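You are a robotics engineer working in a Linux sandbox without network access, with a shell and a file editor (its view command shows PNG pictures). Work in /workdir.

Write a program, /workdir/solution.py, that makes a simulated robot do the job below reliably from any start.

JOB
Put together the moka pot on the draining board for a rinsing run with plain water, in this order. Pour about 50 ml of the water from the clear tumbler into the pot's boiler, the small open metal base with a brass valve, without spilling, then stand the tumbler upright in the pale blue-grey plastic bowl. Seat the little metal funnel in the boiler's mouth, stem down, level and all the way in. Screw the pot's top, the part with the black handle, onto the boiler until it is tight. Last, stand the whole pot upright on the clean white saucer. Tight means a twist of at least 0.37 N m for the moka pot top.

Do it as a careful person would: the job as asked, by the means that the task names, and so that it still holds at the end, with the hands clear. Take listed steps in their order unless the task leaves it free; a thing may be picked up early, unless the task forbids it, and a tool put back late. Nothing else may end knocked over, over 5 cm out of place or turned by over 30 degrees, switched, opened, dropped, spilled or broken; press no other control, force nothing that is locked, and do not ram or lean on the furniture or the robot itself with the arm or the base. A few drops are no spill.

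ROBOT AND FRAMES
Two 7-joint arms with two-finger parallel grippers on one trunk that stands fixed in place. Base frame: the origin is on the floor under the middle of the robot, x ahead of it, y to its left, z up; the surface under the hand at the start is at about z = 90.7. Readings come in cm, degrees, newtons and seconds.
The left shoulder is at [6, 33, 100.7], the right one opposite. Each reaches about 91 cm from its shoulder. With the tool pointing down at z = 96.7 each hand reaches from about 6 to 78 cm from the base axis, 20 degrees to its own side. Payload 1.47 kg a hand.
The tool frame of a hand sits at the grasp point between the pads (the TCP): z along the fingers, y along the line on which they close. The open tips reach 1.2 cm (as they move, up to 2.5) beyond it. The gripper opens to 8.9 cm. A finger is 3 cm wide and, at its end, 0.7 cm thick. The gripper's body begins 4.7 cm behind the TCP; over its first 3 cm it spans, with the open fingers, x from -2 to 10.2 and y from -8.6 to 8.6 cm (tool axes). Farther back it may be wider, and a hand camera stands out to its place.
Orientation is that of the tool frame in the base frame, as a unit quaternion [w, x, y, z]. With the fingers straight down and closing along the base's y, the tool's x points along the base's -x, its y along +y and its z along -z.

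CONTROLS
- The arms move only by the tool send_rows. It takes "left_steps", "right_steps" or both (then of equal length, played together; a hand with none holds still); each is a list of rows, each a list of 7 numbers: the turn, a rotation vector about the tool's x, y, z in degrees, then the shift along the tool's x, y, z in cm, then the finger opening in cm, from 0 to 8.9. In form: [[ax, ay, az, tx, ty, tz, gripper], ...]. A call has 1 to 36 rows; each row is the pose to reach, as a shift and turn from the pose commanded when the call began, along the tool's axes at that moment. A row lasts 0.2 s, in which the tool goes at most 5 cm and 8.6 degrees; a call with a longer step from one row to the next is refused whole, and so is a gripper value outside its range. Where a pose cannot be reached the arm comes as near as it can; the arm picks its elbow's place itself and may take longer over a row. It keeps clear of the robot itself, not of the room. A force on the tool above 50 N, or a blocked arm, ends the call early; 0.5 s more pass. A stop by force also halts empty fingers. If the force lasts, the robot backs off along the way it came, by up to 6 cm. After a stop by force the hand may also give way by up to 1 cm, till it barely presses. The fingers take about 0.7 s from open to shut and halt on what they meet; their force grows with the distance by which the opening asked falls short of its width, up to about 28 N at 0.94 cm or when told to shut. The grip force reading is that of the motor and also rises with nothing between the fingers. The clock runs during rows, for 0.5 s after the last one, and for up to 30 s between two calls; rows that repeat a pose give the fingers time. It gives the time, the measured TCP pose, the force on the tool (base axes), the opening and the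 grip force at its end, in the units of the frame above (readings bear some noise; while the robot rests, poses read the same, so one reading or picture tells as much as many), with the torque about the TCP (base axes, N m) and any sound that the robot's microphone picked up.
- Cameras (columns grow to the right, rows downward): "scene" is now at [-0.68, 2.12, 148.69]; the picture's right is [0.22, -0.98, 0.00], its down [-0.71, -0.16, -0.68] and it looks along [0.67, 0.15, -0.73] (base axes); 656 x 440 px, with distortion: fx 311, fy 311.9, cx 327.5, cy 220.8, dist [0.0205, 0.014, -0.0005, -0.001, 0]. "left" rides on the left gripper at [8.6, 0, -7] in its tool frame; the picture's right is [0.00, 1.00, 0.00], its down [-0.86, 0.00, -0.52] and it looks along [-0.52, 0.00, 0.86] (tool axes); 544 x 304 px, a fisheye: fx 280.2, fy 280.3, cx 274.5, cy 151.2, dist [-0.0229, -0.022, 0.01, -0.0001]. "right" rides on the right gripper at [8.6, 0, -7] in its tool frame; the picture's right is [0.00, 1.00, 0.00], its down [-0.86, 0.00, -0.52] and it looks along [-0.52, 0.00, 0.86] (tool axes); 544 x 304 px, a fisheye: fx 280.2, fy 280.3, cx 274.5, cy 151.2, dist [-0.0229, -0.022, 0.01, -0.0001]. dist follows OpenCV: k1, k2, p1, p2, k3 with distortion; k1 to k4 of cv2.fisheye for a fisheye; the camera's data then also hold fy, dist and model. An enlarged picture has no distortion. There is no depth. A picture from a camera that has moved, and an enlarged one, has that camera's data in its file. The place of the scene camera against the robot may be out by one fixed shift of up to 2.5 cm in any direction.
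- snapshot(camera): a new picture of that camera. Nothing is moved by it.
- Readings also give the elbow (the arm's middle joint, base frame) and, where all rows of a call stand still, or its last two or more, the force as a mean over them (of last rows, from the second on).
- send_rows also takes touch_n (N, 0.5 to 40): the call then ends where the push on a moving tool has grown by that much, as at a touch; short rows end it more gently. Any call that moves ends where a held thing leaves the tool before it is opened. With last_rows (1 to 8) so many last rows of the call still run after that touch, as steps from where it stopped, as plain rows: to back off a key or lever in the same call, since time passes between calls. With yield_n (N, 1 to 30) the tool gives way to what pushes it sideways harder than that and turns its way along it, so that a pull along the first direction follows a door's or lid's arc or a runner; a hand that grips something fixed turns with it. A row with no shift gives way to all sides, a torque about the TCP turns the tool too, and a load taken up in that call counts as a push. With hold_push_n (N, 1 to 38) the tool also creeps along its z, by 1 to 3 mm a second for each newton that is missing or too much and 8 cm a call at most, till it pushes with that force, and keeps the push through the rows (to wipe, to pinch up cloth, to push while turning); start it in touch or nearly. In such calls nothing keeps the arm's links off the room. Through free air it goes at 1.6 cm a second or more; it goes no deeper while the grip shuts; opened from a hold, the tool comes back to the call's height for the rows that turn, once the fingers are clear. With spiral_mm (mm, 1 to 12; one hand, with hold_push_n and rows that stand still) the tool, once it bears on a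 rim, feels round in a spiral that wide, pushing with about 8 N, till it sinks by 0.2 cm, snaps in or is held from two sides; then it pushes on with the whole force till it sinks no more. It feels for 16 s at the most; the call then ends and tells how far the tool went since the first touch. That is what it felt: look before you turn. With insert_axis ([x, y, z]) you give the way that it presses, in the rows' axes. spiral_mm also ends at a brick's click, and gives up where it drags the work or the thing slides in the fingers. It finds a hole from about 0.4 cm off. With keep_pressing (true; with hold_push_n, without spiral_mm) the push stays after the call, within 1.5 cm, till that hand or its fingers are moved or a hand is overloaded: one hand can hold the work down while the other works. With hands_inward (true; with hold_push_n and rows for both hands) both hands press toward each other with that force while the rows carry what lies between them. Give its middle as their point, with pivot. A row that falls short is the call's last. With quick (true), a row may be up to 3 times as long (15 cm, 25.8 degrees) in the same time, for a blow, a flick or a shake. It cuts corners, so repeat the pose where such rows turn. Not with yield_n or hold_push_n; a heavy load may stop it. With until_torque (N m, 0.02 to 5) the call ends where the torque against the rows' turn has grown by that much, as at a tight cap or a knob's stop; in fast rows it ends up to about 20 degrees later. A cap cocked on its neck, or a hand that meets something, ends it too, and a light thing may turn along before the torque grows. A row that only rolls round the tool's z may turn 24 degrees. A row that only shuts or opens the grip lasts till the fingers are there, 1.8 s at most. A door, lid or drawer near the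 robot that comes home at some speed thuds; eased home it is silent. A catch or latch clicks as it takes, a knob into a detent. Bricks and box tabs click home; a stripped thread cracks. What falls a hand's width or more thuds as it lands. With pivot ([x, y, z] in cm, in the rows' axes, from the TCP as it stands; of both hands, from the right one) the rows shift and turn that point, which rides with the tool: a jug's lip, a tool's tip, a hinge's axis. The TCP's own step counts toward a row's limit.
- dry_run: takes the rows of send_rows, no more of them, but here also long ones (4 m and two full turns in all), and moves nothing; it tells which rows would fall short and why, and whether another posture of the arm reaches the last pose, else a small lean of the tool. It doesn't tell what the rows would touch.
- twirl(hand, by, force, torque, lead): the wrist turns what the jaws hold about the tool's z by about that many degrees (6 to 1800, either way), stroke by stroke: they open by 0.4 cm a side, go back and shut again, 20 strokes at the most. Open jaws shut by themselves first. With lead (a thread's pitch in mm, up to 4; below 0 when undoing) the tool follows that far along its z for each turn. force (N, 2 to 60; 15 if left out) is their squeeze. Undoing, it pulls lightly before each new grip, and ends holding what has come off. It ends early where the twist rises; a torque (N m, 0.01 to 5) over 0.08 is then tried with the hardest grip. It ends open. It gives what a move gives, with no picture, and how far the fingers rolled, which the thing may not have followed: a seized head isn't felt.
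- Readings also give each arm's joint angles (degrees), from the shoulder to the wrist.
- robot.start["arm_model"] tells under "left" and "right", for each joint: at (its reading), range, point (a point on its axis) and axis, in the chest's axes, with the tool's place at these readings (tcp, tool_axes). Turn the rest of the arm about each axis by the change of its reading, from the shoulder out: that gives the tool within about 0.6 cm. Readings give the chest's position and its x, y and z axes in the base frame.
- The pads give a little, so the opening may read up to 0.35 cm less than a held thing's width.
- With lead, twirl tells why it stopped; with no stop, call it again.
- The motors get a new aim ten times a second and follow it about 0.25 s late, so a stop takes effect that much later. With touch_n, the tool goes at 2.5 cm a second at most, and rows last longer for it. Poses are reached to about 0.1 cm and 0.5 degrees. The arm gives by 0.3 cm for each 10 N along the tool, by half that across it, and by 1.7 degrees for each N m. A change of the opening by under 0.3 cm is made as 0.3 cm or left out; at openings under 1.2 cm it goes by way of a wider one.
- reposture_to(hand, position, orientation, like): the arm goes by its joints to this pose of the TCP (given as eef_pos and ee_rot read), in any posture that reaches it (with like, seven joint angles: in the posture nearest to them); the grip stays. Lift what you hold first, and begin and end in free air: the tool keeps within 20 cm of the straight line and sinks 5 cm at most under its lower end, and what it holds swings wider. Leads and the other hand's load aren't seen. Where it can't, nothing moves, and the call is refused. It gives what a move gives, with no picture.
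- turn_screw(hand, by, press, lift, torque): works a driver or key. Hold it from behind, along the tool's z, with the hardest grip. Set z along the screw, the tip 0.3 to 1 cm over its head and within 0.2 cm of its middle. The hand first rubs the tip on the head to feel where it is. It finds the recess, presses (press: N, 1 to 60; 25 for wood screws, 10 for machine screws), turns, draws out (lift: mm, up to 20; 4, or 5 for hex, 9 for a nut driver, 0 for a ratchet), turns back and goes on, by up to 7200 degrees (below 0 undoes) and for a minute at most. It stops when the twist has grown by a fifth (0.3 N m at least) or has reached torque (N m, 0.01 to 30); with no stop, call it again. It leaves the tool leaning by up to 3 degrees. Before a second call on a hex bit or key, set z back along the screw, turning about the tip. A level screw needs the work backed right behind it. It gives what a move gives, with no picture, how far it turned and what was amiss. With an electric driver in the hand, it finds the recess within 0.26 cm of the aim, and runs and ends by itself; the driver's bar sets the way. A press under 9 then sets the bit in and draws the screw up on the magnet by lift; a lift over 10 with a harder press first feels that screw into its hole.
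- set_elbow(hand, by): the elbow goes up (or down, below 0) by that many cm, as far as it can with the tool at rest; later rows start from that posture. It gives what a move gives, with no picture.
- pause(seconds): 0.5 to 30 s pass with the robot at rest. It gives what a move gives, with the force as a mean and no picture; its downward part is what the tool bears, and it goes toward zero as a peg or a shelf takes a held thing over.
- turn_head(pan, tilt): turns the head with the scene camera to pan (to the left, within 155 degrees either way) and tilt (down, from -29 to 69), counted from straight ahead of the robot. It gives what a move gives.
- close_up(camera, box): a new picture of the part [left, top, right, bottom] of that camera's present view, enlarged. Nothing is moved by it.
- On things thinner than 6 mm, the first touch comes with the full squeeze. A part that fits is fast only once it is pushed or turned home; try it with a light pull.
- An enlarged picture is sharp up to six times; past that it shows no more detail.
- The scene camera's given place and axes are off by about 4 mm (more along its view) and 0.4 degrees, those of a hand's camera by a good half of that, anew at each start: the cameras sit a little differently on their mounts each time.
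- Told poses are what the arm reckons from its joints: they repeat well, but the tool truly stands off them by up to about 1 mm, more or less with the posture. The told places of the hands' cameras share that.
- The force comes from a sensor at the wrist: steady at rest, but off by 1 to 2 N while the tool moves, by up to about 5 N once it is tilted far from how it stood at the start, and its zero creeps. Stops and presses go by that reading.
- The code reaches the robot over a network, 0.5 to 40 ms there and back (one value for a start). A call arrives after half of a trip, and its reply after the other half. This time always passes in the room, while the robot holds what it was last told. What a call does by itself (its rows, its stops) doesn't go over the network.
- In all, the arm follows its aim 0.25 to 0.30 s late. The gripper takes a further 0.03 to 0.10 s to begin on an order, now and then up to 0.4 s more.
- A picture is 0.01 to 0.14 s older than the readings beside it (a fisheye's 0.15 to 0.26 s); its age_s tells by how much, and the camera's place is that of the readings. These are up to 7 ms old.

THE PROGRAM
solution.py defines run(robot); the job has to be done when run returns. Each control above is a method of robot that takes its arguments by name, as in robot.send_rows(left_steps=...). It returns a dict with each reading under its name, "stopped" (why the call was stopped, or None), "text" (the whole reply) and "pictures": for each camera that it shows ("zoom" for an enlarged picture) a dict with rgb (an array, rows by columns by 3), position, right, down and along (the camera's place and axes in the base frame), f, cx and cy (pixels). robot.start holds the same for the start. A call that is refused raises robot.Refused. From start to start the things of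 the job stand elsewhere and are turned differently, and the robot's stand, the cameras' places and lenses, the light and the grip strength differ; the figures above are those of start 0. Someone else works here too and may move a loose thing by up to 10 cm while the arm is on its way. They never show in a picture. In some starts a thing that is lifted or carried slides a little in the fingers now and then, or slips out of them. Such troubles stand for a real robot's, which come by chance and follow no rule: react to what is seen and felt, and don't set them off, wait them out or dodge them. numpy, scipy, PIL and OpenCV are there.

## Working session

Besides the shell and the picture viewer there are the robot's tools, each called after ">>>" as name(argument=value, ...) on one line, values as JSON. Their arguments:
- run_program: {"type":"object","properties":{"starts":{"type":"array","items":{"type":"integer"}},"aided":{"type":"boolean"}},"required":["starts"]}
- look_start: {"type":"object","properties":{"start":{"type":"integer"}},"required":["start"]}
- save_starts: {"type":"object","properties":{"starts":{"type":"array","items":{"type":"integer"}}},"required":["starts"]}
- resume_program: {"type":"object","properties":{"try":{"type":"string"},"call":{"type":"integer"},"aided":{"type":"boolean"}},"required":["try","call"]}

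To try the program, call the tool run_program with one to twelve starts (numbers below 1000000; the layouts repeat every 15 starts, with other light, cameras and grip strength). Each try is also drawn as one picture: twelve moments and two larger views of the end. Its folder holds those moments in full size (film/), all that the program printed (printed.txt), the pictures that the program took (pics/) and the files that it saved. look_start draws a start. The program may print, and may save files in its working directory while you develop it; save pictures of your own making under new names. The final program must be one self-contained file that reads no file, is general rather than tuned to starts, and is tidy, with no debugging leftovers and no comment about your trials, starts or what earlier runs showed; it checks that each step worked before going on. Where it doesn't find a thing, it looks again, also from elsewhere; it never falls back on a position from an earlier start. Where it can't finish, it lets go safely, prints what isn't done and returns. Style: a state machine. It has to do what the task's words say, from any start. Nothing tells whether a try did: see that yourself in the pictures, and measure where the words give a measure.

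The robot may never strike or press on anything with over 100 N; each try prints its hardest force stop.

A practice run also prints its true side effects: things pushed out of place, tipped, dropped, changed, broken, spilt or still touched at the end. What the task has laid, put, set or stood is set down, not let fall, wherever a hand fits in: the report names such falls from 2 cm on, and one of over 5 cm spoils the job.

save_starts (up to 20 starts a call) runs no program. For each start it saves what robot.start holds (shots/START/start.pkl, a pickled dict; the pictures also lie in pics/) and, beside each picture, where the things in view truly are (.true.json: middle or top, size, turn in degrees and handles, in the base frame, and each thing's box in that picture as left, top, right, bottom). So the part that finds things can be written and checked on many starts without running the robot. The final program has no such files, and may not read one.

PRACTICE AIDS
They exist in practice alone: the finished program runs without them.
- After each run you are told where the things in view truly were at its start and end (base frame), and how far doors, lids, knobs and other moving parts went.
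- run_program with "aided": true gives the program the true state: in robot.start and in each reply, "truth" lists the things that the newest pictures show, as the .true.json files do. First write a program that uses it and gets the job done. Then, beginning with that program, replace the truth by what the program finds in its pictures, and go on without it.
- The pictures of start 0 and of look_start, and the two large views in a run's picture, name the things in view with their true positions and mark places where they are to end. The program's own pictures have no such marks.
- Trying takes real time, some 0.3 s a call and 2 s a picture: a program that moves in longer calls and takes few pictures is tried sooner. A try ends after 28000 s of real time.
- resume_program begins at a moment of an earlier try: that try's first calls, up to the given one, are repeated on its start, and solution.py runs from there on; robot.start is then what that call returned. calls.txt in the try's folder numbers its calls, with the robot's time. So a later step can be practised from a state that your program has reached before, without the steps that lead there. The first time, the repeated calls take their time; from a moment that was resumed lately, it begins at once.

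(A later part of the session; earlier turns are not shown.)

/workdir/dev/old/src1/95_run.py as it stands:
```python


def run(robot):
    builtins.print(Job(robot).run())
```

```bash
cd /workdir/dev; cat src/30_water.py src/35_eyes.py
```

```text
# ---------------------------------------------------------------- water

FLOOR = 1.2


def bore(height):
    """The tumbler's inner radius at a height above its foot."""
    return 3.27 + 0.05 * height


def volume_at(level):
    heights = np.linspace(FLOOR, level, 20)
    return float(np.mean(math.pi * bore(heights) ** 2) * (level - FLOOR))


def kept_at(tilt):
    """The volume that the tumbler holds below its lip at a tilt."""
    top = SIZE['tumbler'][1]
    heights = np.linspace(FLOOR, top, 200)
    radii = bore(heights)
    chord = np.clip((bore(top) - (top - heights) / math.tan(math.radians(tilt))) / radii, -1, 1)
    return float(np.mean(radii ** 2 * (np.arccos(chord) - chord * np.sqrt(1 - chord ** 2))) * (top - FLOOR))


def tilt_keeping(volume):
    return brentq(lambda tilt: kept_at(tilt) - np.clip(volume, 2, 280), 5, 89)


def water_level(picture, foot, axis):
    """How high the water stands in the upright tumbler, by its edge as seen through the mouth; None if unseen."""
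    rim = foot + SIZE['tumbler'][1] * axis
    heights = np.arange(FLOOR, 8.6, 0.03)
    angles = np.linspace(0, 2 * math.pi, 90, endpoint=False)
    wall = (foot + heights[:, None, None] * axis
            + bore(heights)[:, None, None] * np.column_stack([np.cos(angles), np.sin(angles), 0 * angles]))
    ways = wall - picture.eye
    in_mouth = picture.eye + ways * ((rim[2] - picture.eye[2]) / ways[..., 2:])
    rgb = np.log(picture.colours(wall))
    rgb[np.linalg.norm(in_mouth - rim, axis=-1) > 3.5] = math.nan
    teal = rgb[..., 1] + 0.5 * rgb[..., 2] - 1.75 * rgb[..., 0]
    drops = teal[:-8] - teal[8:]
    scores = [np.median(row[row == row]) if (row == row).sum() > 15 else 0.0 for row in drops]
    note('level', max(scores), heights[4 + np.argmax(scores)])  #D
    if max(scores) < 0.03:
        return None
    level = heights[4 + np.argmax(scores)]
    for _ in range(2):
        ring = Ring('rise', bore(level), level)
        found = trace(picture, [ring], foot + level * (axis - UP), np.eye(3), [0.2, 0.2, 0.3, 0.01, 0.01, 0.01], 0.1)[0]
        level += 0.85 * (found[2] - foot[2])
    return level


# ---------------------------------------------------------------- finding things

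@dataclass
class Sighting:
    """A fit of a thing's outline, with the axes of the tool and the camera's ray to the outline."""
    thing: Thing
    tool_axes: np.ndarray
    ray: np.ndarray

    def at_height(self, z):
        foot = self.thing.foot
        return replace(self.thing, foot=foot + self.ray * (z - foot[2]) / self.ray[2])


class Eyes:
    """Finds and measures things with the hands' cameras."""
    FIELD = np.array([31.0, -42.0]), np.array([83.0, 47.0])
    LEAST = {'bowl': 0.5, 'saucer': 0.42, 'tumbler': 0.38, 'pot': 0.66, 'top': 0.66,
             'base': 0.55, 'boiler': 0.62, 'funnel': 0.66}

    # How far each held thing is likely to move in the fingers: ahead, sideways, down (cm) and about them (degrees).
    PLAY = {'tumbler': (0.5, 0.1, 0.5, 2.0, 5.0, 0.01), 'top': (0.15, 0.1, 0.4, 5.0, 2.0, 1.0),
            'funnel': (0.2, 0.1, 0.3, 4.0, 3.0, 0.01)}
    PLAY.update(pot=PLAY['top'], boiler=PLAY['funnel'], base=PLAY['funnel'])

    def __init__(self, link):
        self.link = link
        self.errors = {'left': np.zeros(3), 'right': np.zeros(3)}

    def develop(self, arm, data):
        """The picture with the camera's place put right and the hand's own fingers blanked."""
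        pose, half = arm.pose, arm.reading('opening') / 2
        picture = Picture(data, pose.axes @ self.errors[arm.side])
        tip = 2.7 - 1.3 * (2 * half / WIDE) ** 3
        for side in (-1, 1):
            corners = [(x, side * (half + y), z) for x in (-1.65, 1.65)
                       for y, z in ((-0.2, tip), (1.0, tip), (-0.2, -4.0), (3.5, -4.0), (1.9, -1.0))]
            picture.hide(pose.at + np.array(corners) @ pose.axes.T)
        return picture

    def look(self, arm):
        self.link('pause', seconds=0.5)
        return self.develop(arm, self.link('snapshot', camera=arm.side)['pictures'][arm.side])

    def enlarge(self, arm, middle, half):
        half = float(np.clip(half, 45, 150))
        u, v = np.clip(middle, half, [543 - half, 303 - half]).tolist()
        reply = self.link('close_up', camera=arm.side, box=[u - half, v - half, u + half, v + half])
        return self.develop(arm, reply['pictures']['zoom'])

    def overview(self, arm):
        """Pictures of all that the camera sees: enlarged, and plain with what lies behind the fingers filled in."""
        arm.grip(0.0)
        behind = self.look(arm)
        arm.grip(WIDE)
        whole = self.look(arm)
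        whole.rgb = np.where(np.isnan(whole.rgb), behind.rgb, whole.rgb)
        return [self.enlarge(arm, (u, 110), 110) for u in (172, 372)] + [whole]

    @staticmethod
    def rule_out(scores, low, cell, name, others):
        """Clears the places of a likeness map at which the thing would stand in another."""
        places = np.asarray(low) + cell * np.indices(scores.shape).transpose(1, 2, 0)
        for other in others:
            scores[np.linalg.norm(places - other.foot[:2], axis=-1) < SIZE[name][0] + SIZE[other.name][0] - 2.0] = 0
        return places

    def survey(self, views, names, known):
        """Those of the named things that show in the overviews; one seen before counts more near its last place."""
        (low, high), cell, found = self.FIELD, 0.14, {}
        for name in (name for name in self.LEAST if name in names):
            maps = [likeness(view, SIGNS[name], low, high, on_board([0, 0])[2], cell) for view in views]
            leeway = cv2.getStructuringElement(cv2.MORPH_ELLIPSE, (9, 9))
            scores = cv2.blur(np.mean([cv2.dilate(scores, leeway) for scores in maps], axis=0), (3, 3))
            places = self.rule_out(scores, low, cell, name, found.values())
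            if name in known:
                scores -= 0.15 * (np.linalg.norm(places - known[name].foot[:2], axis=-1) > 12.0)
            score, place = peak(scores, low, cell)
            note('survey', name, score, place)  #D
            if score > self.LEAST[name]:
                foot = on_board(place)
                found[name] = Thing(name, foot, handle_heading([view[2] for view in views], foot, name))
        return found

    def fallen(self, pictures, name, known, within, others):
        """How a thing lies on its side near its known place, if it has one; None if it isn't seen so."""
        pictures = copy.deepcopy(pictures)
        for x, y, radius, z in (column for other in others for column in other.columns()):
            ring = on_board([x, y]) + Ring('edge', radius + 0.3, 0.0).points(16)[0]
            for picture in pictures:
                picture.hide(np.vstack([ring, ring * [1, 1, 0] + z * UP]))
        low, high = self.FIELD
        if known:
            middle = (known.foot + 4.0 * known.axis)[:2]
            low, high = np.clip([middle - within, middle + within], low, high)
        score, thing = find_lying(pictures, name, low, high)
        note('lying', name, score, thing.foot, bearing(thing.axis), thing.handle)  #D
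        return thing if score > (0.32 if len(pictures) > 1 else 0.5) else None

    def spot(self, picture, known, others, within):
        """Where a thing shows best near its known place, or None."""
        cell, low = 0.12, known.foot[:2] - within
        scores = np.max([likeness([picture], SIGNS[known.name], low, low + 2 * within, known.foot[2] + off, cell)
                         for off in (-0.25, 0.0, 0.25)], axis=0)
        nearby = [other for other in others if apart(other.foot, known.foot) > 2.5]
        places = self.rule_out(scores, low, cell, known.name, nearby)
        scores -= 0.1 * (np.linalg.norm(places - known.foot[:2], axis=-1) > 1.5)
        score, place = peak(scores, low, cell)
        note('spot', known.name, score, place - known.foot[:2])  #D
        return known.foot + on_board(place) - on_board(known.foot) if score > self.LEAST[known.name] else None

    def still_there(self, arm, known, others):
        picture = self.look(arm)
        if known.lies:
            seen = self.fallen([picture], known.name, known, 3.0, others)
            return seen is not None and apart(seen.foot, known.foot) < 1.0
        quality = trace(picture, OUTLINE[known.name], known.foot, known.axes, [0.15, 0.15, 0.1, 0.01, 0.01, 0.01], 0.25)[2]
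        note('outline', known.name, quality)  #D
        if quality > (0.38 if known.name == 'saucer' else 0.55):
            return True
        foot = self.spot(picture, known, others, 11.0)
        return foot is not None and apart(foot, known.foot) < 1.0

    def sight(self, arm, known, others):
        """Fits a thing's outline in an enlarged picture; None if it isn't seen."""
        picture, name = self.look(arm), known.name
        foot = self.spot(picture, known, others, 11.0)
        if foot is None:
            return None
        ring = OUTLINE[name][0]
        outline = picture.pixels(foot + replace(ring, radius=ring.radius + 1.0).points(24)[0])
        zoom = self.enlarge(arm, (outline.min(0) + outline.max(0)) / 2, np.ptp(outline, axis=0).max() / 2)
        handle = handle_heading([picture], foot, name)
        spread = [0.3, 0.3, 0.3, 0.01, 0.01, 0.01 if handle is None else 5.0]
        leeway = 0.015 if self.errors[arm.side].any() else 0.075
        fitted, axes, quality = narrow_down(zoom, OUTLINE[name], foot, spin((handle or 0.0) * UP), spread, leeway)
        note('fit', name, quality, fitted - foot)  #D
        if quality < 0.25 or abs(fitted[2] - foot[2]) > 1.5:
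            return None
        ray = fitted + ring.height * UP - zoom.eye
        return Sighting(Thing(name, fitted, None if handle is None else bearing(axes[:, 0])),
                        arm.pose.axes, ray / np.linalg.norm(ray))

    def measure(self, arm, known, others):
        """Where a thing is exactly; None if it isn't seen."""
        if known.lies:
            return self.fallen([self.look(arm)], known.name, known, 10.0, others)
        sighting = self.sight(arm, known, others)
        if sighting is None:
            return None
        return sighting.at_height(known.foot[2] + on_board(sighting.thing.foot)[2] - on_board(known.foot)[2])

    def calibrate(self, arm, sightings):
        """Works out how far a camera sits off its told place, from sightings of one thing from opposite sides."""
        def misses(unknown):
            offs = [seen.thing.foot + seen.tool_axes @ unknown[:3] - on_board(unknown[3:]) for seen in sightings]
            return np.concatenate([off - 0.85 * (off @ seen.ray) * seen.ray for off, seen in zip(offs, sightings)])

        error = self.errors[arm.side] + least_squares(misses, [0, 0, 0, *sightings[0].thing.foot[:2]]).x[:3]
        note('calibrated', arm.side, error)  #D
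        if np.linalg.norm(error[:2]) > 0.9:
            raise Trouble(f'the {sightings[0].thing.name} is seen at two places')
        self.errors[arm.side] = error

    def check_load(self, arm):
        """Measures how the load sits in the fingers now; returns the picture with the thing's foot and axis in it."""
        picture, pose, load = self.look(arm), arm.pose, arm.load
        rings = (OUTLINE if load.aslant and load.name != 'tumbler' else HELD)[load.name]
        play, frame = np.array(self.PLAY[load.name]), pose.axes @ FLIP
        inside = picture.in_frame(pose.at, frame)
        believed = FLIP @ load.foot, spin(swing(UP, FLIP @ load.axis)) @ spin((load.handle or 0.0) * UP)
        fits = [trace(inside, rings, *start, play / 2, 0.1) for start in (believed, search(inside, rings, *believed, play))]
        foot, axes, quality = fits[int(fits[1][2] > fits[0][2] + 0.03)]
        note('held', load.name, 'q', [fits[0][2], fits[1][2]], 'low', foot + rings[-1].height * axes[:, 2] - believed[0] - rings[-1].height * believed[1][:, 2], 'turn', swing(believed[1][:, 2], axes[:, 2]))  #D
        if quality < (0.25 if load.name == 'tumbler' else 0.35):
            return picture, load.carried(pose).foot, pose.axes @ load.axis
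        axis = FLIP @ axes[:, 2] if np.linalg.norm(swing(FLIP @ axes[:, 2], load.axis)) > 2.0 else load.axis
        arm.load = replace(load, axis=axis, foot=FLIP @ (foot + rings[-1].height * axes[:, 2]) - rings[-1].height * axis)
        return picture, pose.at + frame @ foot, frame @ axes[:, 2]

    def water(self, arm):
        """The water in the upright tumbler in the hand, in ml."""
        for _ in range(2):
            self.link('pause', seconds=1.0)
            level = water_level(*self.check_load(arm))
            if level is not None:
                return volume_at(level)
        raise Trouble('no water can be seen in the tumbler')
```

```bash
cd /workdir/dev; cat src/40_hands.py
```

```text
# ---------------------------------------------------------------- planning and handling

@dataclass(frozen=True)
class Hold:
    """How a thing is taken: the TCP's height over its foot, and the openings before, asked and expected."""
    height: float
    before: float
    asked: float
    width: float


FROM_ABOVE = {'boiler': Hold(6.6, 7.2, 4.3, 4.95), 'base': Hold(6.6, 7.2, 4.3, 4.95),
              'funnel': Hold(6.55, 7.0, 0.0, 4.6), 'tumbler': Hold(7.8, WIDE, 0.0, 7.85),
              'top': Hold(6.0, WIDE, 0.0, 7.1), 'pot': Hold(6.0 + TOP_SEAT, WIDE, 0.0, 7.1)}

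# The tumbler is poured from a grip that comes in aslant and stays a little short of its axis.
FROM_SIDE = Hold(3.5, WIDE, 0.0, 7.45)
SIDE_PITCH, SIDE_SHORT = 66.0, 1.05

# The headings of the left hand in that grip, counted from straight out from its shoulder, at which its wrist stays bent.
SIDE_TURNS = np.arange(-120, -14, 5)

# Where the fingers pinch a fallen thing: how far up its axis, and where that point then is in the tool frame.
PINCH = {'funnel': (5.0, np.array([-0.7, 0.0, 1.9])), 'top': (6.9, np.array([0.7, 0.0, 1.5]))}


class Hands:
    """Both arms, what they know of the things on the board, and the moves that all steps share."""

    def __init__(self, robot):
        self.link = Link(robot)
        self.left, self.right = self.arms = Arm(self.link, 'left'), Arm(self.link, 'right')
        self.eyes = Eyes(self.link)
        self.things = {}

    def holder(self, name):
        return next((arm for arm in self.arms if arm.load and arm.load.name == name), None)

    def besides(self, *names):
        return [thing for name, thing in self.things.items() if name not in names and not self.holder(name)]

    def sits_in(self, name, other):
        return not self.holder(name) and apart(self.things[name].foot, self.things[other].foot) < 2.0

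    # ---- choosing poses

    def merit(self, arm, poses, balls, *ignored, least=0.4):
        """How good poses are: None if out of reach or too tight, else the more room the better."""
        if not arm.reaches(*poses):
            return None
        room = clearance(poses, balls, self.besides(*ignored))
        return min(room, 3.0) - 0.4 * intrusion(poses, balls) if room >= least else None

    @staticmethod
    def backed_off(pose):
        """Where an open hand comes from and goes back to."""
        return pose.shifted(-8.0 * heading(pose.psi) + 4.0 * UP if pose.pitch > 40 else 7.0 * UP)

    def way_in(self, pose):
        return [self.backed_off(pose), *steps(self.backed_off(pose), [pose], 2.5)]

    def grasp_fallen(self, arm, thing):
        """A grasp across a thing that lies, from which the hand sets it upright by leaning forward."""
        outward = arm.outward(thing.foot)
        psi = turned = outward + wrap(bearing(thing.axis) - outward)
        if thing.handle is not None:
            roll = wrap(thing.handle - psi)
            turned += math.copysign(18.0, roll * (110.0 - abs(roll)))
        height, point = PINCH[thing.name]
        axes = spin(swing(UP, thing.axis)) @ Pose(thing.foot, turned, 62.0).axes
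        grasp = Pose.of(thing.foot, axes, psi).placing(point, thing.foot + height * thing.axis)
        return None if self.merit(arm, [grasp], hand_balls(FROM_ABOVE[thing.name].before), thing.name, least=-0.8) is None else grasp

    def grasp_from_above(self, arm, thing, pitch=0.0):
        if thing.lies:
            return self.grasp_fallen(arm, thing)
        hold = FROM_ABOVE[thing.name]
        at = thing.foot + hold.height * UP
        outward = arm.outward(at)
        if thing.handle is None:
            headings = np.arange(-150, 151, 15) + outward
        else:
            headings = [outward + wrap(thing.handle + turn - outward) for turn in (180, 0, 144, 216, 36, -36)]
        under = [other.name for other in self.besides() if apart(other.foot, thing.foot) < 2.0]
        options = []
        for psi in headings:
            grasp = Pose(at, psi, pitch)
            merit = self.merit(arm, [grasp], hand_balls(hold.before), thing.name, *under)
            if merit is not None:
                spout_ahead = thing.handle is not None and abs(wrap(psi - thing.handle)) > 170
                options.append((merit + spout_ahead - abs(psi - outward) / 200, grasp))
        return best(options)

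    @staticmethod
    def side_pose(foot, psi):
        return Pose(foot + FROM_SIDE.height * UP - SIDE_SHORT * heading(psi), psi, SIDE_PITCH)

    def grasp_from_side(self, thing, least=0.4):
        options = []
        for turn in SIDE_TURNS:
            grasp = self.side_pose(thing.foot, self.left.outward(thing.foot) + turn)
            merit = self.merit(self.left, self.way_in(grasp), hand_balls(WIDE), thing.name, least=least)
            if merit is not None:
                options.append((merit - abs(turn + 50) / 60, grasp))
        return best(options)

    def placement(self, arm, load, foot, *ignored):
        """The best pose in which the arm stands a load upright at foot, or None."""
        options, balls = [], hand_balls(WIDE) + load.balls()
        for turn in arm.sign * SIDE_TURNS if load.aslant else range(-150, 151, 15):
            pose = load.standing(foot, arm.outward(foot) + turn)
            merit = self.merit(arm, self.way_in(pose), balls, *ignored)
            if merit is not None:
                options.append((merit - abs(pose.psi - arm.pose.psi) / 100, pose))
        return best(options)

    def free_spot(self, name, liked, fits, roomy=6.0):
        """A place within the span of the things, near the liked one, at which the named thing fits its purpose."""
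        radius, spots = SIZE[name][0], []
        span = np.array([other.foot[:2] + way * (SIZE[other.name][0] - radius)
                         for other in self.things.values() for way in (-1, 1)])
        for x in np.arange(span[:, 0].min(), span[:, 0].max() + 0.1):
            for y in np.arange(span[:, 1].max(), span[:, 1].min() - 0.1, -1.0):
                foot = on_board([x, y])
                ball = [Pose(foot, 0.0)], [(0, 0, 0, radius)]
                room = clearance(*ball, self.besides(name))
                if room > 2.0 and not intrusion(*ball):
                    spots.append((min(room, roomy) - apart(foot, liked) / 4, foot))
        for _, foot in sorted(spots, key=lambda spot: -spot[0])[:400]:
            if fits(replace(self.things[name], foot=foot)):
                return foot
        return None

    # ---- moving about

    def travel(self, arm, goal):
        """Goes to the goal, as high as the things in between ask for."""
        start, balls, things = arm.pose, arm.balls(), self.besides()
        for z in np.arange(101.5, 135.0):
            ends = start.raised_to(z), goal.raised_to(z)
            way = [arm.leaned(pose) for pose in [ends[0], *steps(ends[0], ends[1:], 2.0)]]
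            if clearance(way, balls, things) >= (1.2 if arm.load else 2.0):
                break
        arm.raise_elbow()
        arm.move(*ends, goal, stride=2.5 if arm.load else 4.5, eased=arm.load is not None)
        arm.raise_elbow()

    def park(self, arm):
        """Empties a hand and sends it off to its side."""
        if arm.load:
            self.set_aside(arm)
        at = np.array([30.0, arm.sign * 50.0, 122.0])
        if apart(arm.pose.at, at) > 1.0:
            self.travel(arm, Pose(at, -arm.sign * 10.0))

    def claim(self, arm):
        """Sends the other hand out of the way."""
        self.park(self.left if arm is self.right else self.right)

    # ---- looking

    @staticmethod
    def viewpoint(thing, psi):
        """A pose over a thing from which the hand's camera sees it past the fingers."""
        radius, height = SIZE[thing.name]
        return Pose(thing.foot + height * thing.axis + (4.0 + 1.5 * radius) * UP - 3.5 * heading(psi), psi)

    def study(self, arm, name, view=None):
        """Measures a thing from the pose view(thing), and follows it if it has been moved; returns that pose."""
        self.claim(arm)
        for _ in range(4):
            known = self.things[name]
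            pose = view(known) if view else self.viewpoint(known, arm.outward(known.foot))
            if pose is None:
                raise Trouble(f'the {arm.side} hand cannot get at the {name}')
            self.travel(arm, pose)
            seen = self.eyes.measure(arm, known, self.besides(name))
            if seen is None:
                raise Lost(f'the {name} is not where it was')
            self.things[name] = seen
            if apart(seen.foot, known.foot) < 1.2 and Rotation.from_matrix(seen.axes.T @ known.axes).magnitude() < 0.28:
                return pose
        raise Trouble(f'the {name} is seen at ever new places')

    def confirm(self, arm, name):
        if not self.eyes.still_there(arm, self.things[name], self.besides(name)):
            raise Trouble(f'the {name} has been moved')

    # ---- taking and putting

    def close_on(self, arm, name, grasp, hold):
        """Feels its way to the grasp and shuts the fingers on the thing."""
        self.confirm(arm, name)
        if arm.feel(grasp, 0.5, 4.0) > 0.3:
            raise Trouble(f'the hand touched something on its way to the {name}')
        arm.move(grasp)
        self.eyes.debug(arm, 'at grasp')  #D
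        width = arm.grip(hold.asked)
        if abs(width - hold.width) > 0.35:
            arm.grip(hold.before)
            raise Trouble(f'the fingers met {width:.1f} cm, not the {name}')
        arm.take_up(self.things[name])

    def lift(self, arm, by=1.5):
        arm.move(arm.pose.shifted(by * UP), stride=0.6, eased=True)
        self.eyes.debug(arm, 'lifted')  #D

    def take(self, arm, name, pitch=0.0):
        """Picks a thing up from above."""
        def view(thing):
            grasp = self.grasp_from_above(arm, thing, pitch)
            return grasp and self.viewpoint(thing, grasp.psi)

        hold = FROM_ABOVE[name]
        arm.grip(hold.before)
        psi = self.study(arm, name, view).psi
        thing = self.things[name]
        if thing.handle is not None:
            psi += wrap(10 * (thing.handle - psi)) / 10
        grasp = self.grasp_fallen(arm, thing) if thing.lies else Pose(thing.foot + hold.height * UP, psi, pitch)
        if grasp is None:
            raise Trouble(f'the {arm.side} hand cannot get at the {name}')
        arm.move(grasp.shifted(-4.5 * grasp.axes[:, 2]), stride=2.5)
        self.close_on(arm, name, grasp, hold)
        self.lift(arm)

    def handy(self, name):
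        """A hand that can pick a thing up, the right one if it can."""
        for arm in (self.right, self.left):
            if self.grasp_from_above(arm, self.things[name]):
                return arm
        raise Trouble(f'no hand can get at the {name}')

    def take_for(self, arm, name, target, pitches):
        """Picks a thing up, with the hand leaning as far as it must to stand it on the target later."""
        thing, foot = self.things[name], self.things[target].foot
        for pitch in pitches:
            grasp = self.grasp_from_above(arm, thing, pitch)
            if grasp and self.placement(arm, Load.of(thing, grasp, 0.0), foot + 5.0 * UP, name, target):
                return self.take(arm, name, pitch)
        raise Trouble(f'the {name} cannot be brought to the {target}')

    def hover(self, arm, foot, psi, height):
        """Brings the load over foot, allowing for how it sits in the fingers now; returns the pose that stands it there."""
        arm.move(arm.load.standing(foot + height * UP, psi), stride=1.5, eased=True)
        self.eyes.check_load(arm)
        pose = arm.load.standing(foot, psi)
        arm.move(pose.shifted(height * UP), stride=1.0)
        self.eyes.debug(arm, 'hover')  #D
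        return pose

    def let_go(self, arm, foot):
        """Opens the fingers and notes that the load now stands at foot."""
        load, arm.load = arm.load, None
        self.things[load.name] = Thing(load.name, foot, load.carried(arm.pose).handle)
        arm.grip(FROM_ABOVE[load.name].before)

    def draw_back(self, arm):
        """Takes an open hand off what it has stood down."""
        pose = self.backed_off(arm.pose)
        arm.move(pose, pose.shifted(6.0 * UP * (pose.pitch > 40)), stride=2.0)

    def stand(self, arm, foot, psi, on=None):
        """Lowers the load from just above till it rests at foot, and takes the hand off it."""
        pose = self.hover(arm, foot, psi, 2.2)
        if on:
            self.confirm(arm, on)
        short = arm.feel(pose.shifted(-1.0 * UP), 0.12, 2.0)
        note('lower', arm.load.name, short - 1.0)  #D
        if not 0.3 < short < 1.9:
            raise Trouble(f'the {arm.load.name} did not come to rest where it should')
        self.let_go(arm, foot)
        self.draw_back(arm)

    def put(self, arm, foot):
        psi = (self.placement(arm, arm.load, foot) or arm.pose).psi
        self.travel(arm, arm.load.standing(foot + 2.2 * UP, psi))
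        self.stand(arm, foot, psi)

    def set_aside(self, arm):
        """Stands the load down on the board, near where it was taken."""
        name = arm.load.name
        self.claim(arm)
        foot = self.free_spot(name, self.things[name].foot, lambda moved: self.placement(arm, arm.load, moved.foot), 3.0)
        if foot is None:
            raise Trouble(f'there is no free place for the {name}')
        self.put(arm, foot)

    def stand_up(self, name):
        """Sets a thing upright if it has fallen over."""
        if self.things[name].lies:
            arm = self.holder(name) or self.handy(name)
            if arm.load is None:
                self.take(arm, name)
                self.travel(arm, Pose(arm.pose.at + 12.0 * UP, arm.outward(arm.pose.at) - arm.sign * 50.0))
            self.set_aside(arm)

    def shift(self, name, liked, fits):
        """Stands a thing at a free place that suits better, with a hand that reaches both."""
        for pitch in (0.0, 12.0, 24.0):
            for arm in self.arms:
                if not self.grasp_from_above(arm, self.things[name], pitch):
                    continue
                foot = self.free_spot(name, liked, lambda moved: fits(moved) and self.grasp_from_above(arm, moved, pitch))
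                if foot is not None:
                    note('SHIFT', name, arm.side, pitch, self.things[name].foot, foot)  #D
                    if arm.load:
                        self.set_aside(arm)
                        return self.shift(name, liked, fits)
                    self.take(arm, name, pitch)
                    return self.put(arm, foot)
        raise Trouble(f'the {name} cannot be stood where the hands can work on it')
```

```bash
cd /workdir/dev; cat src/50_job.py src/95_run.py
```

```text
# ---------------------------------------------------------------- the job

WANTED_ML = 50.0
TWIST = 0.52
THREAD_TURN = 880.0

# The states at which the job's steps begin, and begin again after a trouble.
STEPS = {'calibrate': 'finding the things', 'clear_way': 'pouring 50 ml of water into the boiler',
         'stow_tumbler': 'standing the tumbler in the bowl', 'take_funnel': 'seating the funnel',
         'take_top': 'screwing the top on', 'tighten': 'tightening the top', 'serve': 'standing the pot on the saucer'}
TRIES = 8

# The places (x, y to the hand's side, z) and pitches from which the board is looked over, in turn.
LOOKOUTS = [(37.0, 17.0, 130.0, 46.0), (44.0, 24.0, 126.0, 36.0), (36.0, 14.0, 122.0, 52.0)]


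class Job(Hands):
    """The state machine: each state does one thing, checks it and returns the next state."""

    def __init__(self, robot):
        super().__init__(robot)
        self.step, self.troubles, self.looks = 'calibrate', [], 0
        self.full, self.lag, self.pours = None, 2.0, 0
        self.turned = 0.0

    def run(self, state='look_round'):
        while state:
            note('==', state, self.link.readings['time_s'], 'call', STATE['n']); _keep(self, state)  #D
            if state in STEPS and state != self.step:
                self.step, self.troubles, self.looks = state, [], 0
            try:
                state = getattr(self, state)()
            except Trouble as trouble:
                note('TROUBLE', trouble)  #D
                self.eyes.debug(None, 'trouble')  #D
                self.troubles.append(trouble)
                state = 'recover' if len(self.troubles) < TRIES else 'give_up'

    # ---- troubles

    def back_off(self, arm):
        """Gets a hand clear of whatever it was at; tells whether it has lost what it held."""
        lost = arm.has_lost_load()
        if lost:
            thing, arm.load = arm.load.carried(arm.pose), None
            self.things[thing.name] = Thing(thing.name, on_board(thing.foot), thing.handle)
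        if arm.load:
            pose = arm.pose.raised_to(min(arm.pose.at[2] + 5.0, 108.0))
            arm.move(pose, replace(arm.load.standing(pose.at, pose.psi), at=pose.at), stride=1.5, eased=True)
        elif arm.pose.at[2] < 112.0:
            arm.grip(min(arm.reading('opening') + 2.0, WIDE))
            self.draw_back(arm)
        return lost

    def recover(self):
        """Tries the step again: at once after a first small trouble, else after a new look at everything."""
        lost = [self.back_off(arm) for arm in self.arms]
        if self.step != 'calibrate' and len(self.troubles) == 1 and not any([*lost, isinstance(self.troubles[0], Lost)]):
            return self.step
        for arm in sorted(self.arms, key=lambda arm: arm.load is not None):
            self.park(arm)
        return 'look_round'

    def give_up(self):
        """Stands down what is held, gets the hands clear and tells what is left to do."""
        for arm in self.arms:
            with suppress(Trouble):
                self.back_off(arm)
                self.park(arm)
            if arm.load:
                with suppress(Trouble):
                    arm.feel(arm.pose.shifted(-30.0 * UP), 0.3, 3.0)
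                    self.let_go(arm, arm.load.carried(arm.pose).foot)
                    self.draw_back(arm)
        left = list(STEPS.values())[list(STEPS).index(self.step):]
        print(f'Stopped because {self.troubles[-1]}. Not done: {"; ".join(left)}.')

    # ---- finding things

    def look_round(self):
        x, y, z, pitch = LOOKOUTS[self.looks % len(LOOKOUTS)]
        self.looks += 1
        views = []
        for arm in self.arms:
            self.travel(arm, Pose(np.array([x, arm.sign * y, z]), 0.0, pitch))
            views.append(self.eyes.overview(arm))
        if self.step == 'calibrate':
            names = ['bowl', 'saucer', 'tumbler', 'top', 'boiler', 'funnel']
        else:
            names = [thing.name for thing in self.besides() if thing.lies or thing.foot[2] < on_board(thing.foot)[2] + 0.2]
        found = self.eyes.survey(views, names, self.things)
        self.things.update(found)
        for name in (name for name in RESTS if name in names and name not in found):
            fallen = self.eyes.fallen([view[2] for view in views], name, self.things.get(name),
                                      11.0 + 5.0 * self.looks, self.besides(name))
            if fallen:
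                self.things[name] = fallen
        missing = [name for name in names if name not in self.things]
        if missing:
            raise Trouble(f'the {" and the ".join(missing)} could not be found')
        return self.step

    def calibrate(self):
        mark = self.things['boiler' if self.things['funnel'].lies else 'funnel']
        for arm in (self.right, self.left):
            self.claim(arm)
            sightings = []
            for turn in (-90, 90):
                self.travel(arm, self.viewpoint(mark, arm.outward(mark.foot) + turn))
                sightings.append(self.eyes.sight(arm, mark, self.besides(mark.name)))
                if sightings[-1] is None:
                    raise Lost(f'the {mark.name} is not where it was')
            self.eyes.calibrate(arm, sightings)
        return 'clear_way'

    # ---- the water

    def workable(self, boiler):
        """Whether both hands can work on the boiler there, with room for the top's handle to go round."""
        above = boiler.foot + 15.0 * UP
        return (all(arm.reaches(Pose(above, arm.outward(above))) for arm in self.arms)
                and apart(boiler.foot, self.things['bowl'].foot) > 15.0)

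    def pourable(self, boiler):
        """Whether the boiler is workable there, with room beside it for the tumbler to be tipped."""
        load = Load.of(Thing('tumbler', boiler.foot), self.side_pose(boiler.foot, 0.0), FROM_SIDE.width)
        return self.workable(boiler) and self.pouring_heading(load, boiler, 44.0, 80.0, 0.8) is not None

    def make_room(self, name, fits):
        if not fits(self.things[name]):
            self.shift(name, (43.0, 5.0), fits)

    def clear_way(self):
        if self.left.load:
            self.set_aside(self.left)
        self.make_room('boiler', self.pourable)
        self.study(self.left, 'boiler')
        if not self.pourable(self.things['boiler']):
            raise Trouble('there is no room to work on the boiler')
        return 'take_tumbler'

    def take_tumbler(self):
        arm = self.left
        arm.grip(WIDE)
        self.study(arm, 'tumbler')
        if self.grasp_from_side(self.things['tumbler']) is None:
            self.shift('tumbler', (45.0, 25.0), lambda moved: self.grasp_from_side(moved, 1.5))
            self.study(arm, 'tumbler')
        grasp = self.grasp_from_side(self.things['tumbler'])
        if grasp is None:
            raise Trouble('there is no room to take the tumbler from the side')
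        self.travel(arm, self.backed_off(grasp).shifted(6.0 * UP))
        arm.move(self.backed_off(grasp), stride=2.5)
        self.close_on(arm, 'tumbler', grasp, FROM_SIDE)
        self.lift(arm)
        return 'pour'

    @staticmethod
    def pouring(load, boiler, psi, tilt):
        """The pose that tilts the held tumbler with its lip just over the middle of the boiler's mouth."""
        radius, height = SIZE['tumbler']
        over = 0.6 + 2.5 / math.tan(math.radians(max(tilt, 15) + 3))
        where = boiler.foot + (SIZE['boiler'][1] + over) * UP + 0.2 * heading(psi)
        upright = load.standing(where, psi).axes
        lip = load.foot + height * load.axis + radius * heading(psi) @ upright
        return Pose.of(where, spin(tilt * heading(psi + 90)) @ upright, psi).placing(lip, where)

    def pouring_heading(self, load, boiler, first, last, least=0.4):
        options, balls = [], hand_balls(load.width) + load.balls()
        for turn in SIDE_TURNS[1::2]:
            psi = self.left.outward(boiler.foot) + turn
            poses = [self.pouring(load, boiler, psi, tilt) for tilt in np.linspace(first, last, 4)]
            poses.append(self.pouring(load, boiler, psi, 0).raised_to(poses[0].at[2] + 6.0))
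            merit = self.merit(self.left, poses, balls, 'boiler', 'tumbler', least=least)
            if merit is not None:
                options.append((merit - abs(turn + 45) / 60, psi))
        return best(options)

    def pour(self):
        """Tips the tumbler once, as far as should leave the right amount, while the right hand watches the boiler."""
        def tilted(tilt):
            return self.pouring(arm.load, boiler, psi, tilt)

        arm, boiler = self.left, self.things['boiler']
        water = self.eyes.water(arm)
        self.full = self.full or water
        if self.full - water > WANTED_ML - 5.0:
            return 'stow_tumbler'
        if self.pours == 5:
            raise Trouble('the water does not run')
        if arm.slide() > 0.6:
            raise Trouble('the tumbler has slid in the fingers')
        first = tilt_keeping(water) - 9.0
        last = min(tilt_keeping(self.full - WANTED_ML) + self.lag, 88.0)
        psi = self.pouring_heading(arm.load, boiler, first, last)
        if psi is None:
            raise Trouble('there is no room to pour')
        self.travel(self.right, Pose(boiler.foot + 27.0 * heading(-100) + 25.0 * UP, -100.0, -12.0))
        ready = tilted(first).shifted(2.0 * UP)
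        upright = tilted(0).raised_to(ready.at[2] + 4.0)
        self.travel(arm, upright)
        arm.move(ready, stride=1.5, eased=True)
        self.eyes.check_load(arm)
        arm.move(tilted(first), stride=1.0)
        self.eyes.debug(arm, 'ready')  #D
        poses = [tilted(tilt) for tilt in (*np.linspace(first, last, 21)[1:], *[last] * 10, *np.linspace(last, first, 7)[1:])]
        if not arm.can_follow(poses):
            raise Trouble('the left arm cannot tip the tumbler far enough')
        self.confirm(self.right, 'boiler')
        self.pours += 1
        stopped = arm.follow(poses)
        self.eyes.debug(arm, 'poured')  #D
        arm.move(ready, upright, stride=1.5, eased=True)
        water = self.eyes.water(arm)
        if not stopped:
            reached = np.linalg.norm(swing(UP, poses[20].axes @ arm.load.axis))
            self.lag = float(np.clip(reached - tilt_keeping(water), 0.0, self.lag + 3.0))
        note('POUR', psi, 'full %.1f first %.1f last %.1f poured %.1f lag %.1f' % (self.full, first, last, self.full - water, self.lag), stopped)  #D
        return 'pour'

    def stow_tumbler(self):
        """Changes to a grip from above, which fits into the bowl, and stands the tumbler in it."""
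        def view(bowl):
            pose = self.placement(arm, arm.load, bowl.foot + TUMBLER_SEAT * UP, 'bowl')
            return pose and pose.shifted(9.5 * UP)

        arm = self.left
        if arm.load and arm.load.aslant:
            self.set_aside(arm)
        if arm.load is None:
            self.study(arm, 'bowl')
            self.take_for(arm, 'tumbler', 'bowl', (15.0, 25.0, 35.0, 0.0))
        psi = self.study(arm, 'bowl', view).psi
        self.stand(arm, self.things['bowl'].foot + TUMBLER_SEAT * UP, psi)
        self.study(arm, 'tumbler')
        bowl = self.eyes.measure(arm, self.things['bowl'], [])
        if bowl is None or apart(bowl.foot, self.things['tumbler'].foot) > 2.5:
            raise Trouble('the tumbler does not stand in the bowl')
        return 'take_funnel'

    # ---- the funnel

    def take_funnel(self):
        if self.sits_in('funnel', 'boiler'):
            return 'press_funnel'
        self.make_room('boiler', self.workable)
        self.stand_up('funnel')
        if not self.holder('funnel'):
            self.take(self.handy('funnel'), 'funnel')
        return 'seat_funnel'

    def seat_funnel(self):
        def view(boiler):
            pose = self.placement(arm, arm.load, boiler.foot + FUNNEL_SEAT * UP, 'boiler')
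            return pose and pose.shifted(7.5 * UP - 3.5 * heading(pose.psi))

        arm = self.holder('funnel')
        psi = self.study(arm, 'boiler', view).psi
        foot = self.things['boiler'].foot + FUNNEL_SEAT * UP
        arm.move(arm.load.standing(foot + 6.0 * UP, psi), stride=1.5)
        seat = self.hover(arm, foot, psi, 3.0)
        arm.move(seat.shifted(2.4 * UP))
        arm.feel(seat.shifted(0.6 * UP), 0.06, 1.2)
        for radius in (0.2, 0.3, 0.45):
            note('  poke', arm.pose.at - seat.at, arm.reading('opening'))  #D
            if arm.pose.at[2] - seat.at[2] > 1.1:
                arm.wiggle(1.2, radius)
        note('funnel down', arm.pose.at - seat.at)  #D
        if arm.pose.at[2] - seat.at[2] > 1.3:
            raise Trouble("the funnel does not go into the boiler's mouth")
        self.let_go(arm, foot)
        self.draw_back(arm)
        return 'press_funnel'

    def press_funnel(self):
        """Presses the funnel's rim with both fingertips, which also feel whether it lies flush on the boiler."""
        def view(thing):
            grasp = self.grasp_from_above(arm, thing)
            return grasp and self.viewpoint(thing, grasp.psi)

        arm = min(self.arms, key=lambda arm: apart(arm.pose.at, self.things['boiler'].foot))
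        self.things['base'] = replace(self.things['boiler'], name='base')
        try:
            psi = self.study(arm, 'base', view).psi
        finally:
            foot = self.things.pop('base').foot
        arm.grip(3.4)
        flange = Pose(foot + 8.15 * UP, psi)
        arm.move(flange.shifted(3.5 * UP), stride=2.0)
        proud = arm.feel(flange.shifted(-0.6 * UP), 0.1, 4.0) - 0.6
        note('flange', proud)  #D
        if proud > 0.2:
            arm.wiggle(3.0, 0.25)
            proud = arm.pose.at[2] - flange.at[2]
            note('flange', proud)  #D
        self.draw_back(arm)
        self.eyes.debug(arm, 'pressed')  #D
        if abs(proud) > 0.25:
            raise Trouble('the funnel does not lie flush on the boiler')
        self.things['base'] = Thing('base', foot)
        del self.things['funnel'], self.things['boiler']
        return 'take_top'

    # ---- the top

    def take_top(self):
        arm = self.right
        if self.sits_in('top', 'base'):
            self.study(arm, 'top')
            self.things['base'] = Thing('base', on_board(self.things['top'].foot))
            return 'run_thread'
        self.make_room('base', self.workable)
        self.stand_up('top')
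        if arm.load is None:
            if not self.grasp_from_above(arm, self.things['top']):
                self.shift('top', (52.0, -8.0), lambda moved: self.grasp_from_above(arm, moved))
            self.take(arm, 'top')
        return 'set_top'

    def top_height(self):
        """How far the held top is over its place on the boiler."""
        arm = self.right
        return arm.load.carried(arm.pose).foot[2] - self.things['base'].foot[2] - TOP_SEAT

    def stroke(self):
        """Presses the top down and turns it as far as the wrist goes; only turns with its collar on the neck count."""
        arm = self.right
        turn = (arm.pose.psi - arm.outward(arm.pose.at) + arm.ROLL) / 3
        for _ in range(3):
            low = self.top_height() < 0.8
            stopped = arm.screw(turn, hold_push_n=12.0, until_torque=0.35, keep_pressing=True)
            note('stroke', turn, stopped, self.top_height(), arm.reading('torque')[2], arm.reading('contact_force'))  #D
            self.turned += turn * low
        self.eyes.debug(arm, 'stroke')  #D
        if self.top_height() > 0.8:
            raise Trouble('the top sits cocked on the boiler')

    def leave_top(self):
        """Lets the top stand on the boiler, which may have been dragged a little."""
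        arm = self.right
        foot = on_board(arm.load.carried(arm.pose).foot)
        self.things['base'] = Thing('base', foot)
        self.let_go(arm, foot + TOP_SEAT * UP)

    def set_top(self):
        def view(base):
            psi = arm.outward(base.foot) + arm.ROLL
            return arm.load.standing(base.foot + (TOP_SEAT + 5.5) * UP - 4.5 * heading(psi), psi)

        arm = self.right
        psi = self.study(arm, 'base', view).psi
        seat = self.hover(arm, self.things['base'].foot + TOP_SEAT * UP, psi, 3.0)
        if not arm.feel(seat.shifted(-0.4 * UP), 0.12, 3.0):
            raise Trouble('the top did not meet the boiler')
        note('top short', self.top_height())  #D
        self.turned = 0.0
        self.stroke()
        self.leave_top()
        return 'run_thread'

    def run_thread(self):
        """Turns the top on by one more stroke; after the last one, lifts it to feel that the boiler comes along."""
        arm, top = self.right, self.things['top']
        at = top.foot + FROM_ABOVE['top'].height * UP
        limit = arm.outward(at) + arm.ROLL + 3.0
        psi = limit - min((limit - top.handle - turn) % 360 for turn in (180, 0, 144, 216, 36, -36))
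        arm.move(Pose(at + 4.5 * UP, arm.pose.psi), stride=2.0)
        arm.roll_to(psi)
        empty = arm.borne()
        self.close_on(arm, 'top', Pose(at, psi), FROM_ABOVE['top'])
        self.stroke()
        if self.turned < THREAD_TURN:
            self.leave_top()
            return 'run_thread'
        top = arm.load.carried(arm.pose)
        self.lift(arm, 3.0)
        note('pot weight', arm.borne() - empty)  #D
        if arm.borne() - empty < 2.0:
            raise Trouble('the thread did not catch')
        arm.load = arm.as_taken = replace(arm.load, name='pot', foot=arm.load.foot - TOP_SEAT * arm.load.axis)
        self.things['pot'] = Thing('pot', on_board(top.foot), top.handle)
        del self.things['top'], self.things['base']
        return 'tighten'

    def tighten(self):
        """Holds the pot up by its top and twists it against the left hand, which takes the boiler from the side."""
        arm, helper = self.right, self.left
        if arm.load is None:
            self.take(arm, 'pot')
        self.claim(arm)
        foot, side = on_board([46.0, -3.0]) + 18.0 * UP, -72.0
        hold = Pose(foot + 1.3 * UP - 0.8 * heading(side), side, 90.0)
        before = hold.shifted(-11.0 * heading(side))
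        helper.grip(WIDE)
        psi = next(turn for turn in np.arange(-arm.ROLL + 110, arm.ROLL, 5) + arm.outward(foot)
                   if 45 <= (side + 180 - turn - arm.load.handle) % 360 <= 200)
        self.travel(arm, arm.load.standing(foot, psi))
        self.travel(helper, before)
        self.hover(arm, foot, psi, 0.0)
        self.eyes.debug(helper, 'pot side')  #D
        if helper.feel(hold, 0.5, 4.0) > 0.3:
            raise Trouble('the left hand touched something on its way to the boiler')
        slack = arm.reading('torque')[2] - helper.reading('torque')[2]
        width, twist = helper.grip(0.0), 0.0
        if abs(width - 6.85) > 0.5:
            raise Trouble(f'the left fingers met {width:.1f} cm, not the boiler')
        log = []  #D
        while twist < TWIST and psi - arm.pose.psi < 100:
            if arm.screw(float(np.clip((TWIST - twist) / 0.055, 3.0, 8.0))):
                raise Trouble('the wrist was stopped')
            twist = (arm.reading('torque')[2] - helper.reading('torque')[2] - slack) / 2
            log.append('%d:%.2f' % (psi - arm.pose.psi, twist))  #D
        note('TWIST', width, *log)  #D
        helper.grip(WIDE)
        helper.move(before, stride=2.5)
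        self.park(helper)
        if twist < TWIST:
            raise Trouble('the top is still loose')
        return 'serve'

    def serve(self):
        def view(saucer):
            """A pose beside the saucer, from which the camera sees it past the pot."""
            options = []
            for psi in np.arange(-150, 151, 15) + arm.outward(saucer.foot):
                pose = arm.load.standing(saucer.foot + POT_SEAT * UP, psi)
                for turn in (-90, 90):
                    beside = pose.shifted(3.5 * UP + 12.0 * heading(psi + turn))
                    merit = self.merit(arm, [pose, beside], arm.balls(WIDE), 'saucer')
                    if merit is not None:
                        options.append((merit - abs(psi - arm.pose.psi) / 200 - apart(beside.at, (45, 0)) / 10, beside))
            return best(options)

        arm = self.right
        if arm.load is None:
            self.take(arm, 'pot')
        psi = self.study(arm, 'saucer', view).psi
        foot = self.things['saucer'].foot + POT_SEAT * UP
        self.travel(arm, arm.load.standing(foot + 3.0 * UP, psi))
        self.stand(arm, foot, psi, on='saucer')
        self.study(arm, 'pot', lambda pot: self.viewpoint(pot, psi).shifted(3.0 * UP + 2.5 * heading(psi)))
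        self.confirm(arm, 'saucer')
        if apart(self.things['saucer'].foot, self.things['pot'].foot) > 1.5:
            raise Trouble('the pot does not stand in the middle of the saucer')
        self.park(arm)
        return None


def run(robot):
    job = Job(robot)
    STATE['job'] = job  #D
    job.run()
```

```bash
cd /workdir/dev; cat src/90_aided.py; cat src/x3.py src/x4.py; cat ed.py
```

```text
import json, builtins
def note(*a):
    f_ = lambda x: ('%.2f' % x) if isinstance(x, (float, np.floating)) else '[' + ' '.join('%.2f' % v for v in np.ravel(x)) + ']' if isinstance(x, (np.ndarray, list, tuple)) and not isinstance(x, str) else str(x)
    with open('notes.txt', 'a') as f: builtins.print(*map(f_, a), file=f)
_call = Link.__call__
LOG, STATE = [], {'tag': '', 'truth': None, 'n': 0}
def _logged(self, control, **k):
    r = _call(self, control, **k); STATE['n'] += 1
    sound = [l for l in r['text'].split('\n') if 'sound' in l or 'hear' in l]
    if sound or (r.get('stopped') and 'by as much as was asked' not in r['stopped']): note('   !', r.get('time_s'), control, (r.get('stopped') or '')[:150], *sound)
    with open('calls.jsonl', 'a') as f: f.write(json.dumps(dict(c=control, n=STATE['n'], o={a: b for a, b in k.items() if 'steps' not in a}, **{a: b for a, b in r.items() if a not in ('pictures', 'truth', 'arm_model', 'text')})) + '\n')
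    if control in ('snapshot', 'close_up'):
        side = k['camera']; R = self.readings; arm = {a.side: a for a in STATE['job'].arms}.get(side)
        if control == 'snapshot': STATE['truth'] = r.get('truth')
        LOG.append(dict(tag=STATE['tag'], kind=control, n=STATE['n'], side=side, at=R.get(side + '_eef_pos'), rot=R.get(side + '_ee_rot'), opening=R.get(side + '_opening'), time=R['time_s'],
                        truth=r.get('truth') if control == 'snapshot' else None, known=STATE.get('known'), err=arm and STATE['job'].eyes.errors[side].tolist(),
                        load=arm and arm.load and [arm.load.name, arm.load.foot.tolist(), arm.load.axis.tolist(), arm.load.handle]))
        json.dump(LOG, open('log.json', 'w'))
    return r
Link.__call__ = _logged
TRUE = {'tumbler': 'tumbler', 'bowl': 'small plastic bowl', 'boiler': 'moka pot boiler', 'funnel': 'moka pot funnel',
        'top': 'moka pot top', 'saucer': 'saucer'}
def true_thing(truth, name):
    if name in ('base', 'pot'):
        t = true_thing(truth, {'base': 'boiler', 'pot': 'top'}[name])
        return t and Thing(name, t.foot - TOP_SEAT * UP * (name == 'pot'), t.handle)
    T = {t['name']: t for t in truth or []}
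    if name == 'bowl' and 'suds bowl' in T: return Thing(name, np.array(T['suds bowl']['top']) - .3 * UP)
    if name == 'top' and TRUE[name] not in T and 'moka pot lid' in T: return Thing(name, np.array(T['moka pot lid']['centre']) - 7.7 * UP, -90.)
    if TRUE[name] not in T: return None
    t = T[TRUE[name]]; c = np.array(t['centre'], float)
    c[2] = (c[2] + sum(t['foot_top_z']) / 2) / 2 - {'top': 3.47}.get(name, SIZE[name][1] / 2)
    if name == 'top':
        c -= 1.3 * heading(t['yaw'])
        if 'moka pot lid' in T: c[:2] = (c[:2] + T['moka pot lid']['centre'][:2]) / 2
        return Thing(name, c, t['yaw'])
    return Thing(name, c)
def _wrap_eyes():
    E = dict(vars(Eyes))
    def tagged(name, tag):
        def f(s, arm, *a):
            STATE['tag'] = tag + (' ' + a[0].name if a else ''); STATE['known'] = a and a[0].foot.tolist()
            r = E[name](s, arm, *a)
            if a:
                t = true_thing(STATE['truth'], a[0].name)
                if t and not a[0].lies and apart(t.foot, a[0].foot) > 1.5: note('   MOVED', t.name, a[0].foot, t.foot, 'hand', arm.side, arm.reading('eef_pos'), 't', s.link.readings['time_s'])
                if name == 'measure': note('MEASURE', a[0].name, arm.side, r and t and r.foot - t.foot, r and t and r.handle and wrap(r.handle - t.handle), 'FAILED' if r is None else '')
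                if name == 'still_there' and not r: note('NOT THERE', a[0].name, t and t.foot - a[0].foot)
            return r
        setattr(Eyes, name, f)
    tagged('overview', 'survey'); tagged('still_there', 'confirm'); tagged('measure', 'measure'); tagged('sight', 'sight'); tagged('check_load', 'held')
    def debug(s, arm, tag):
        STATE['tag'] = tag
        if arm is None:
            for c in ('left', 'right', 'scene'): s.link('snapshot', camera=c)
            return
        truth = s.link('snapshot', camera=arm.side).get('truth')
        if not arm.load or not truth: return
        n = {'pot': 'top', 'base': 'boiler'}.get(arm.load.name, arm.load.name); t = true_thing(truth, n)
        tt = [x for x in truth if x['name'] == TRUE[n]]
        if not tt: note('   held not listed', n); return
        pose = arm.pose; h = {'top': 3.47}.get(n, SIZE[n][1] / 2)
        c = pose.axes.T @ (t.foot + h * UP - pose.at); e = arm.load.foot + arm.load.axis * (h + 4.55 * (arm.load.name == 'pot'))
        note('HAND', tag, n, c - e, 'tilt', tt[0]['tilt'], 'expected', round(math.degrees(math.acos(min(1, (pose.axes @ arm.load.axis)[2])))), 'w', arm.reading('opening'), 't', s.link.readings['time_s'], 'call', STATE['n'])
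    Eyes.debug = debug
_wrap_eyes()
import pickle, base64
STATES = {}
def _keep(job, state):
    d = {k: v for k, v in vars(job).items() if k not in ('link', 'left', 'right', 'arms', 'eyes')}
    plain = lambda x: (type(x).__name__, vars(x)) if isinstance(x, (Thing, Load)) else x
    d['things'] = {k: plain(v) for k, v in d['things'].items()}; d['troubles'] = [str(t) for t in d['troubles']]
    STATES[STATE['n']] = pickle.dumps((state, d, job.eyes.errors, [(a.asked, plain(a.load), plain(a.as_taken)) for a in job.arms]))
    pickle.dump(STATES, open('states.pkl', 'wb'))
def resumed(robot, blob=None):
    robot.start.update(robot.pause(seconds=.5))
    robot.start.setdefault('arm_model', {'left': {'point': [[6, 33, 0]]}, 'right': {'point': [[6, -33, 0]]}})
    job = STATE['job'] = Job(robot)
    if blob is None: return job, None
    state, d, job.eyes.errors, arms = pickle.loads(base64.b64decode(blob))
    made = lambda x: x and globals()[x[0]](**x[1])
    d['things'] = {k: made(v) for k, v in d['things'].items()}
    vars(job).update(d)
    for a, (asked, load, taken) in zip(job.arms, arms): a.asked, a.load, a.as_taken = asked, made(load), made(taken)
    return job, state


def topple(job, name, rng):
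    arm = job.handy(name)
    job.take(arm, name)
    foot = job.free_spot(name, (rng.uniform(40, 58), rng.uniform(-15, 15)), lambda m: job.placement(arm, arm.load, m.foot), 7.0 if name == 'top' else 5.0)
    psi = job.placement(arm, arm.load, foot).psi
    if name == 'top':
        for _ in range(300):
            psi = arm.outward(foot) + rng.uniform(-90, 90)
            tilted = Pose(foot + 4.2 * UP, psi, 64.0)
            if arm.reaches(tilted) and clearance([tilted, job.backed_off(tilted)], arm.balls(WIDE), job.besides()) > 0.5: break
        pose = tilted.shifted(8 * UP)
        job.travel(arm, replace(pose, pitch=0.0)); arm.move(pose, stride=1.5)
        arm.feel(tilted, 0.3, 3.0)
        job.let_go(arm, foot); job.draw_back(arm)
        return
    pose = arm.load.standing(foot + 1.5 * UP, psi)
    job.travel(arm, pose)
    arm.move(Pose.of(pose.at, spin(15 * heading(rng.uniform(0, 360))) @ pose.axes, psi), stride=1.5)
    job.let_go(arm, foot)
    arm.move(pose.shifted(12 * UP), stride=2.0)


def run(robot):
    try: go(robot)
    except Exception as e:
        import traceback; print(traceback.format_exc()[-500:])


def go(robot):
    job = STATE['job'] = Job(robot)
    job.look_round(); job.calibrate()
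    rng = np.random.default_rng(int(abs(robot.start['left_eef_pos'][0] * 1000)))
    for name in ('funnel', 'top', 'funnel', 'top'):
        def test(s): s.stand_up(name); s.study(s.handy(name), name); note('UP', name, len(s.troubles))
        Job.test = test
        try: topple(job, name, rng)
        except Trouble as e: note('TROUBLE in topple', e)
        job.step, job.troubles, job.looks = 'test', [Lost()], 0
        note('TOPPLED', name, STATE['n'])
        job.run('recover')
def run(robot):
    job, state = resumed(robot, BLOB)
    job.step = 'take_funnel'
    Job.take_top = lambda s: None
    try: job.run('look_round')
    except Exception as e:
        import traceback; print(traceback.format_exc()[-600:])
def sub(f,a,b,n=1):
    s=open('/workdir/dev/src/'+f).read(); assert s.count(a)==n,(f,a,s.count(a)); open('/workdir/dev/src/'+f,'w').write(s.replace(a,b))
def between(f,a,b,new):
    s=open('/workdir/dev/src/'+f).read(); assert s.count(a)==1,(f,a,s.count(a)); i=s.index(a); j=s.index(b,i); open('/workdir/dev/src/'+f,'w').write(s[:i]+new+s[j:])
```

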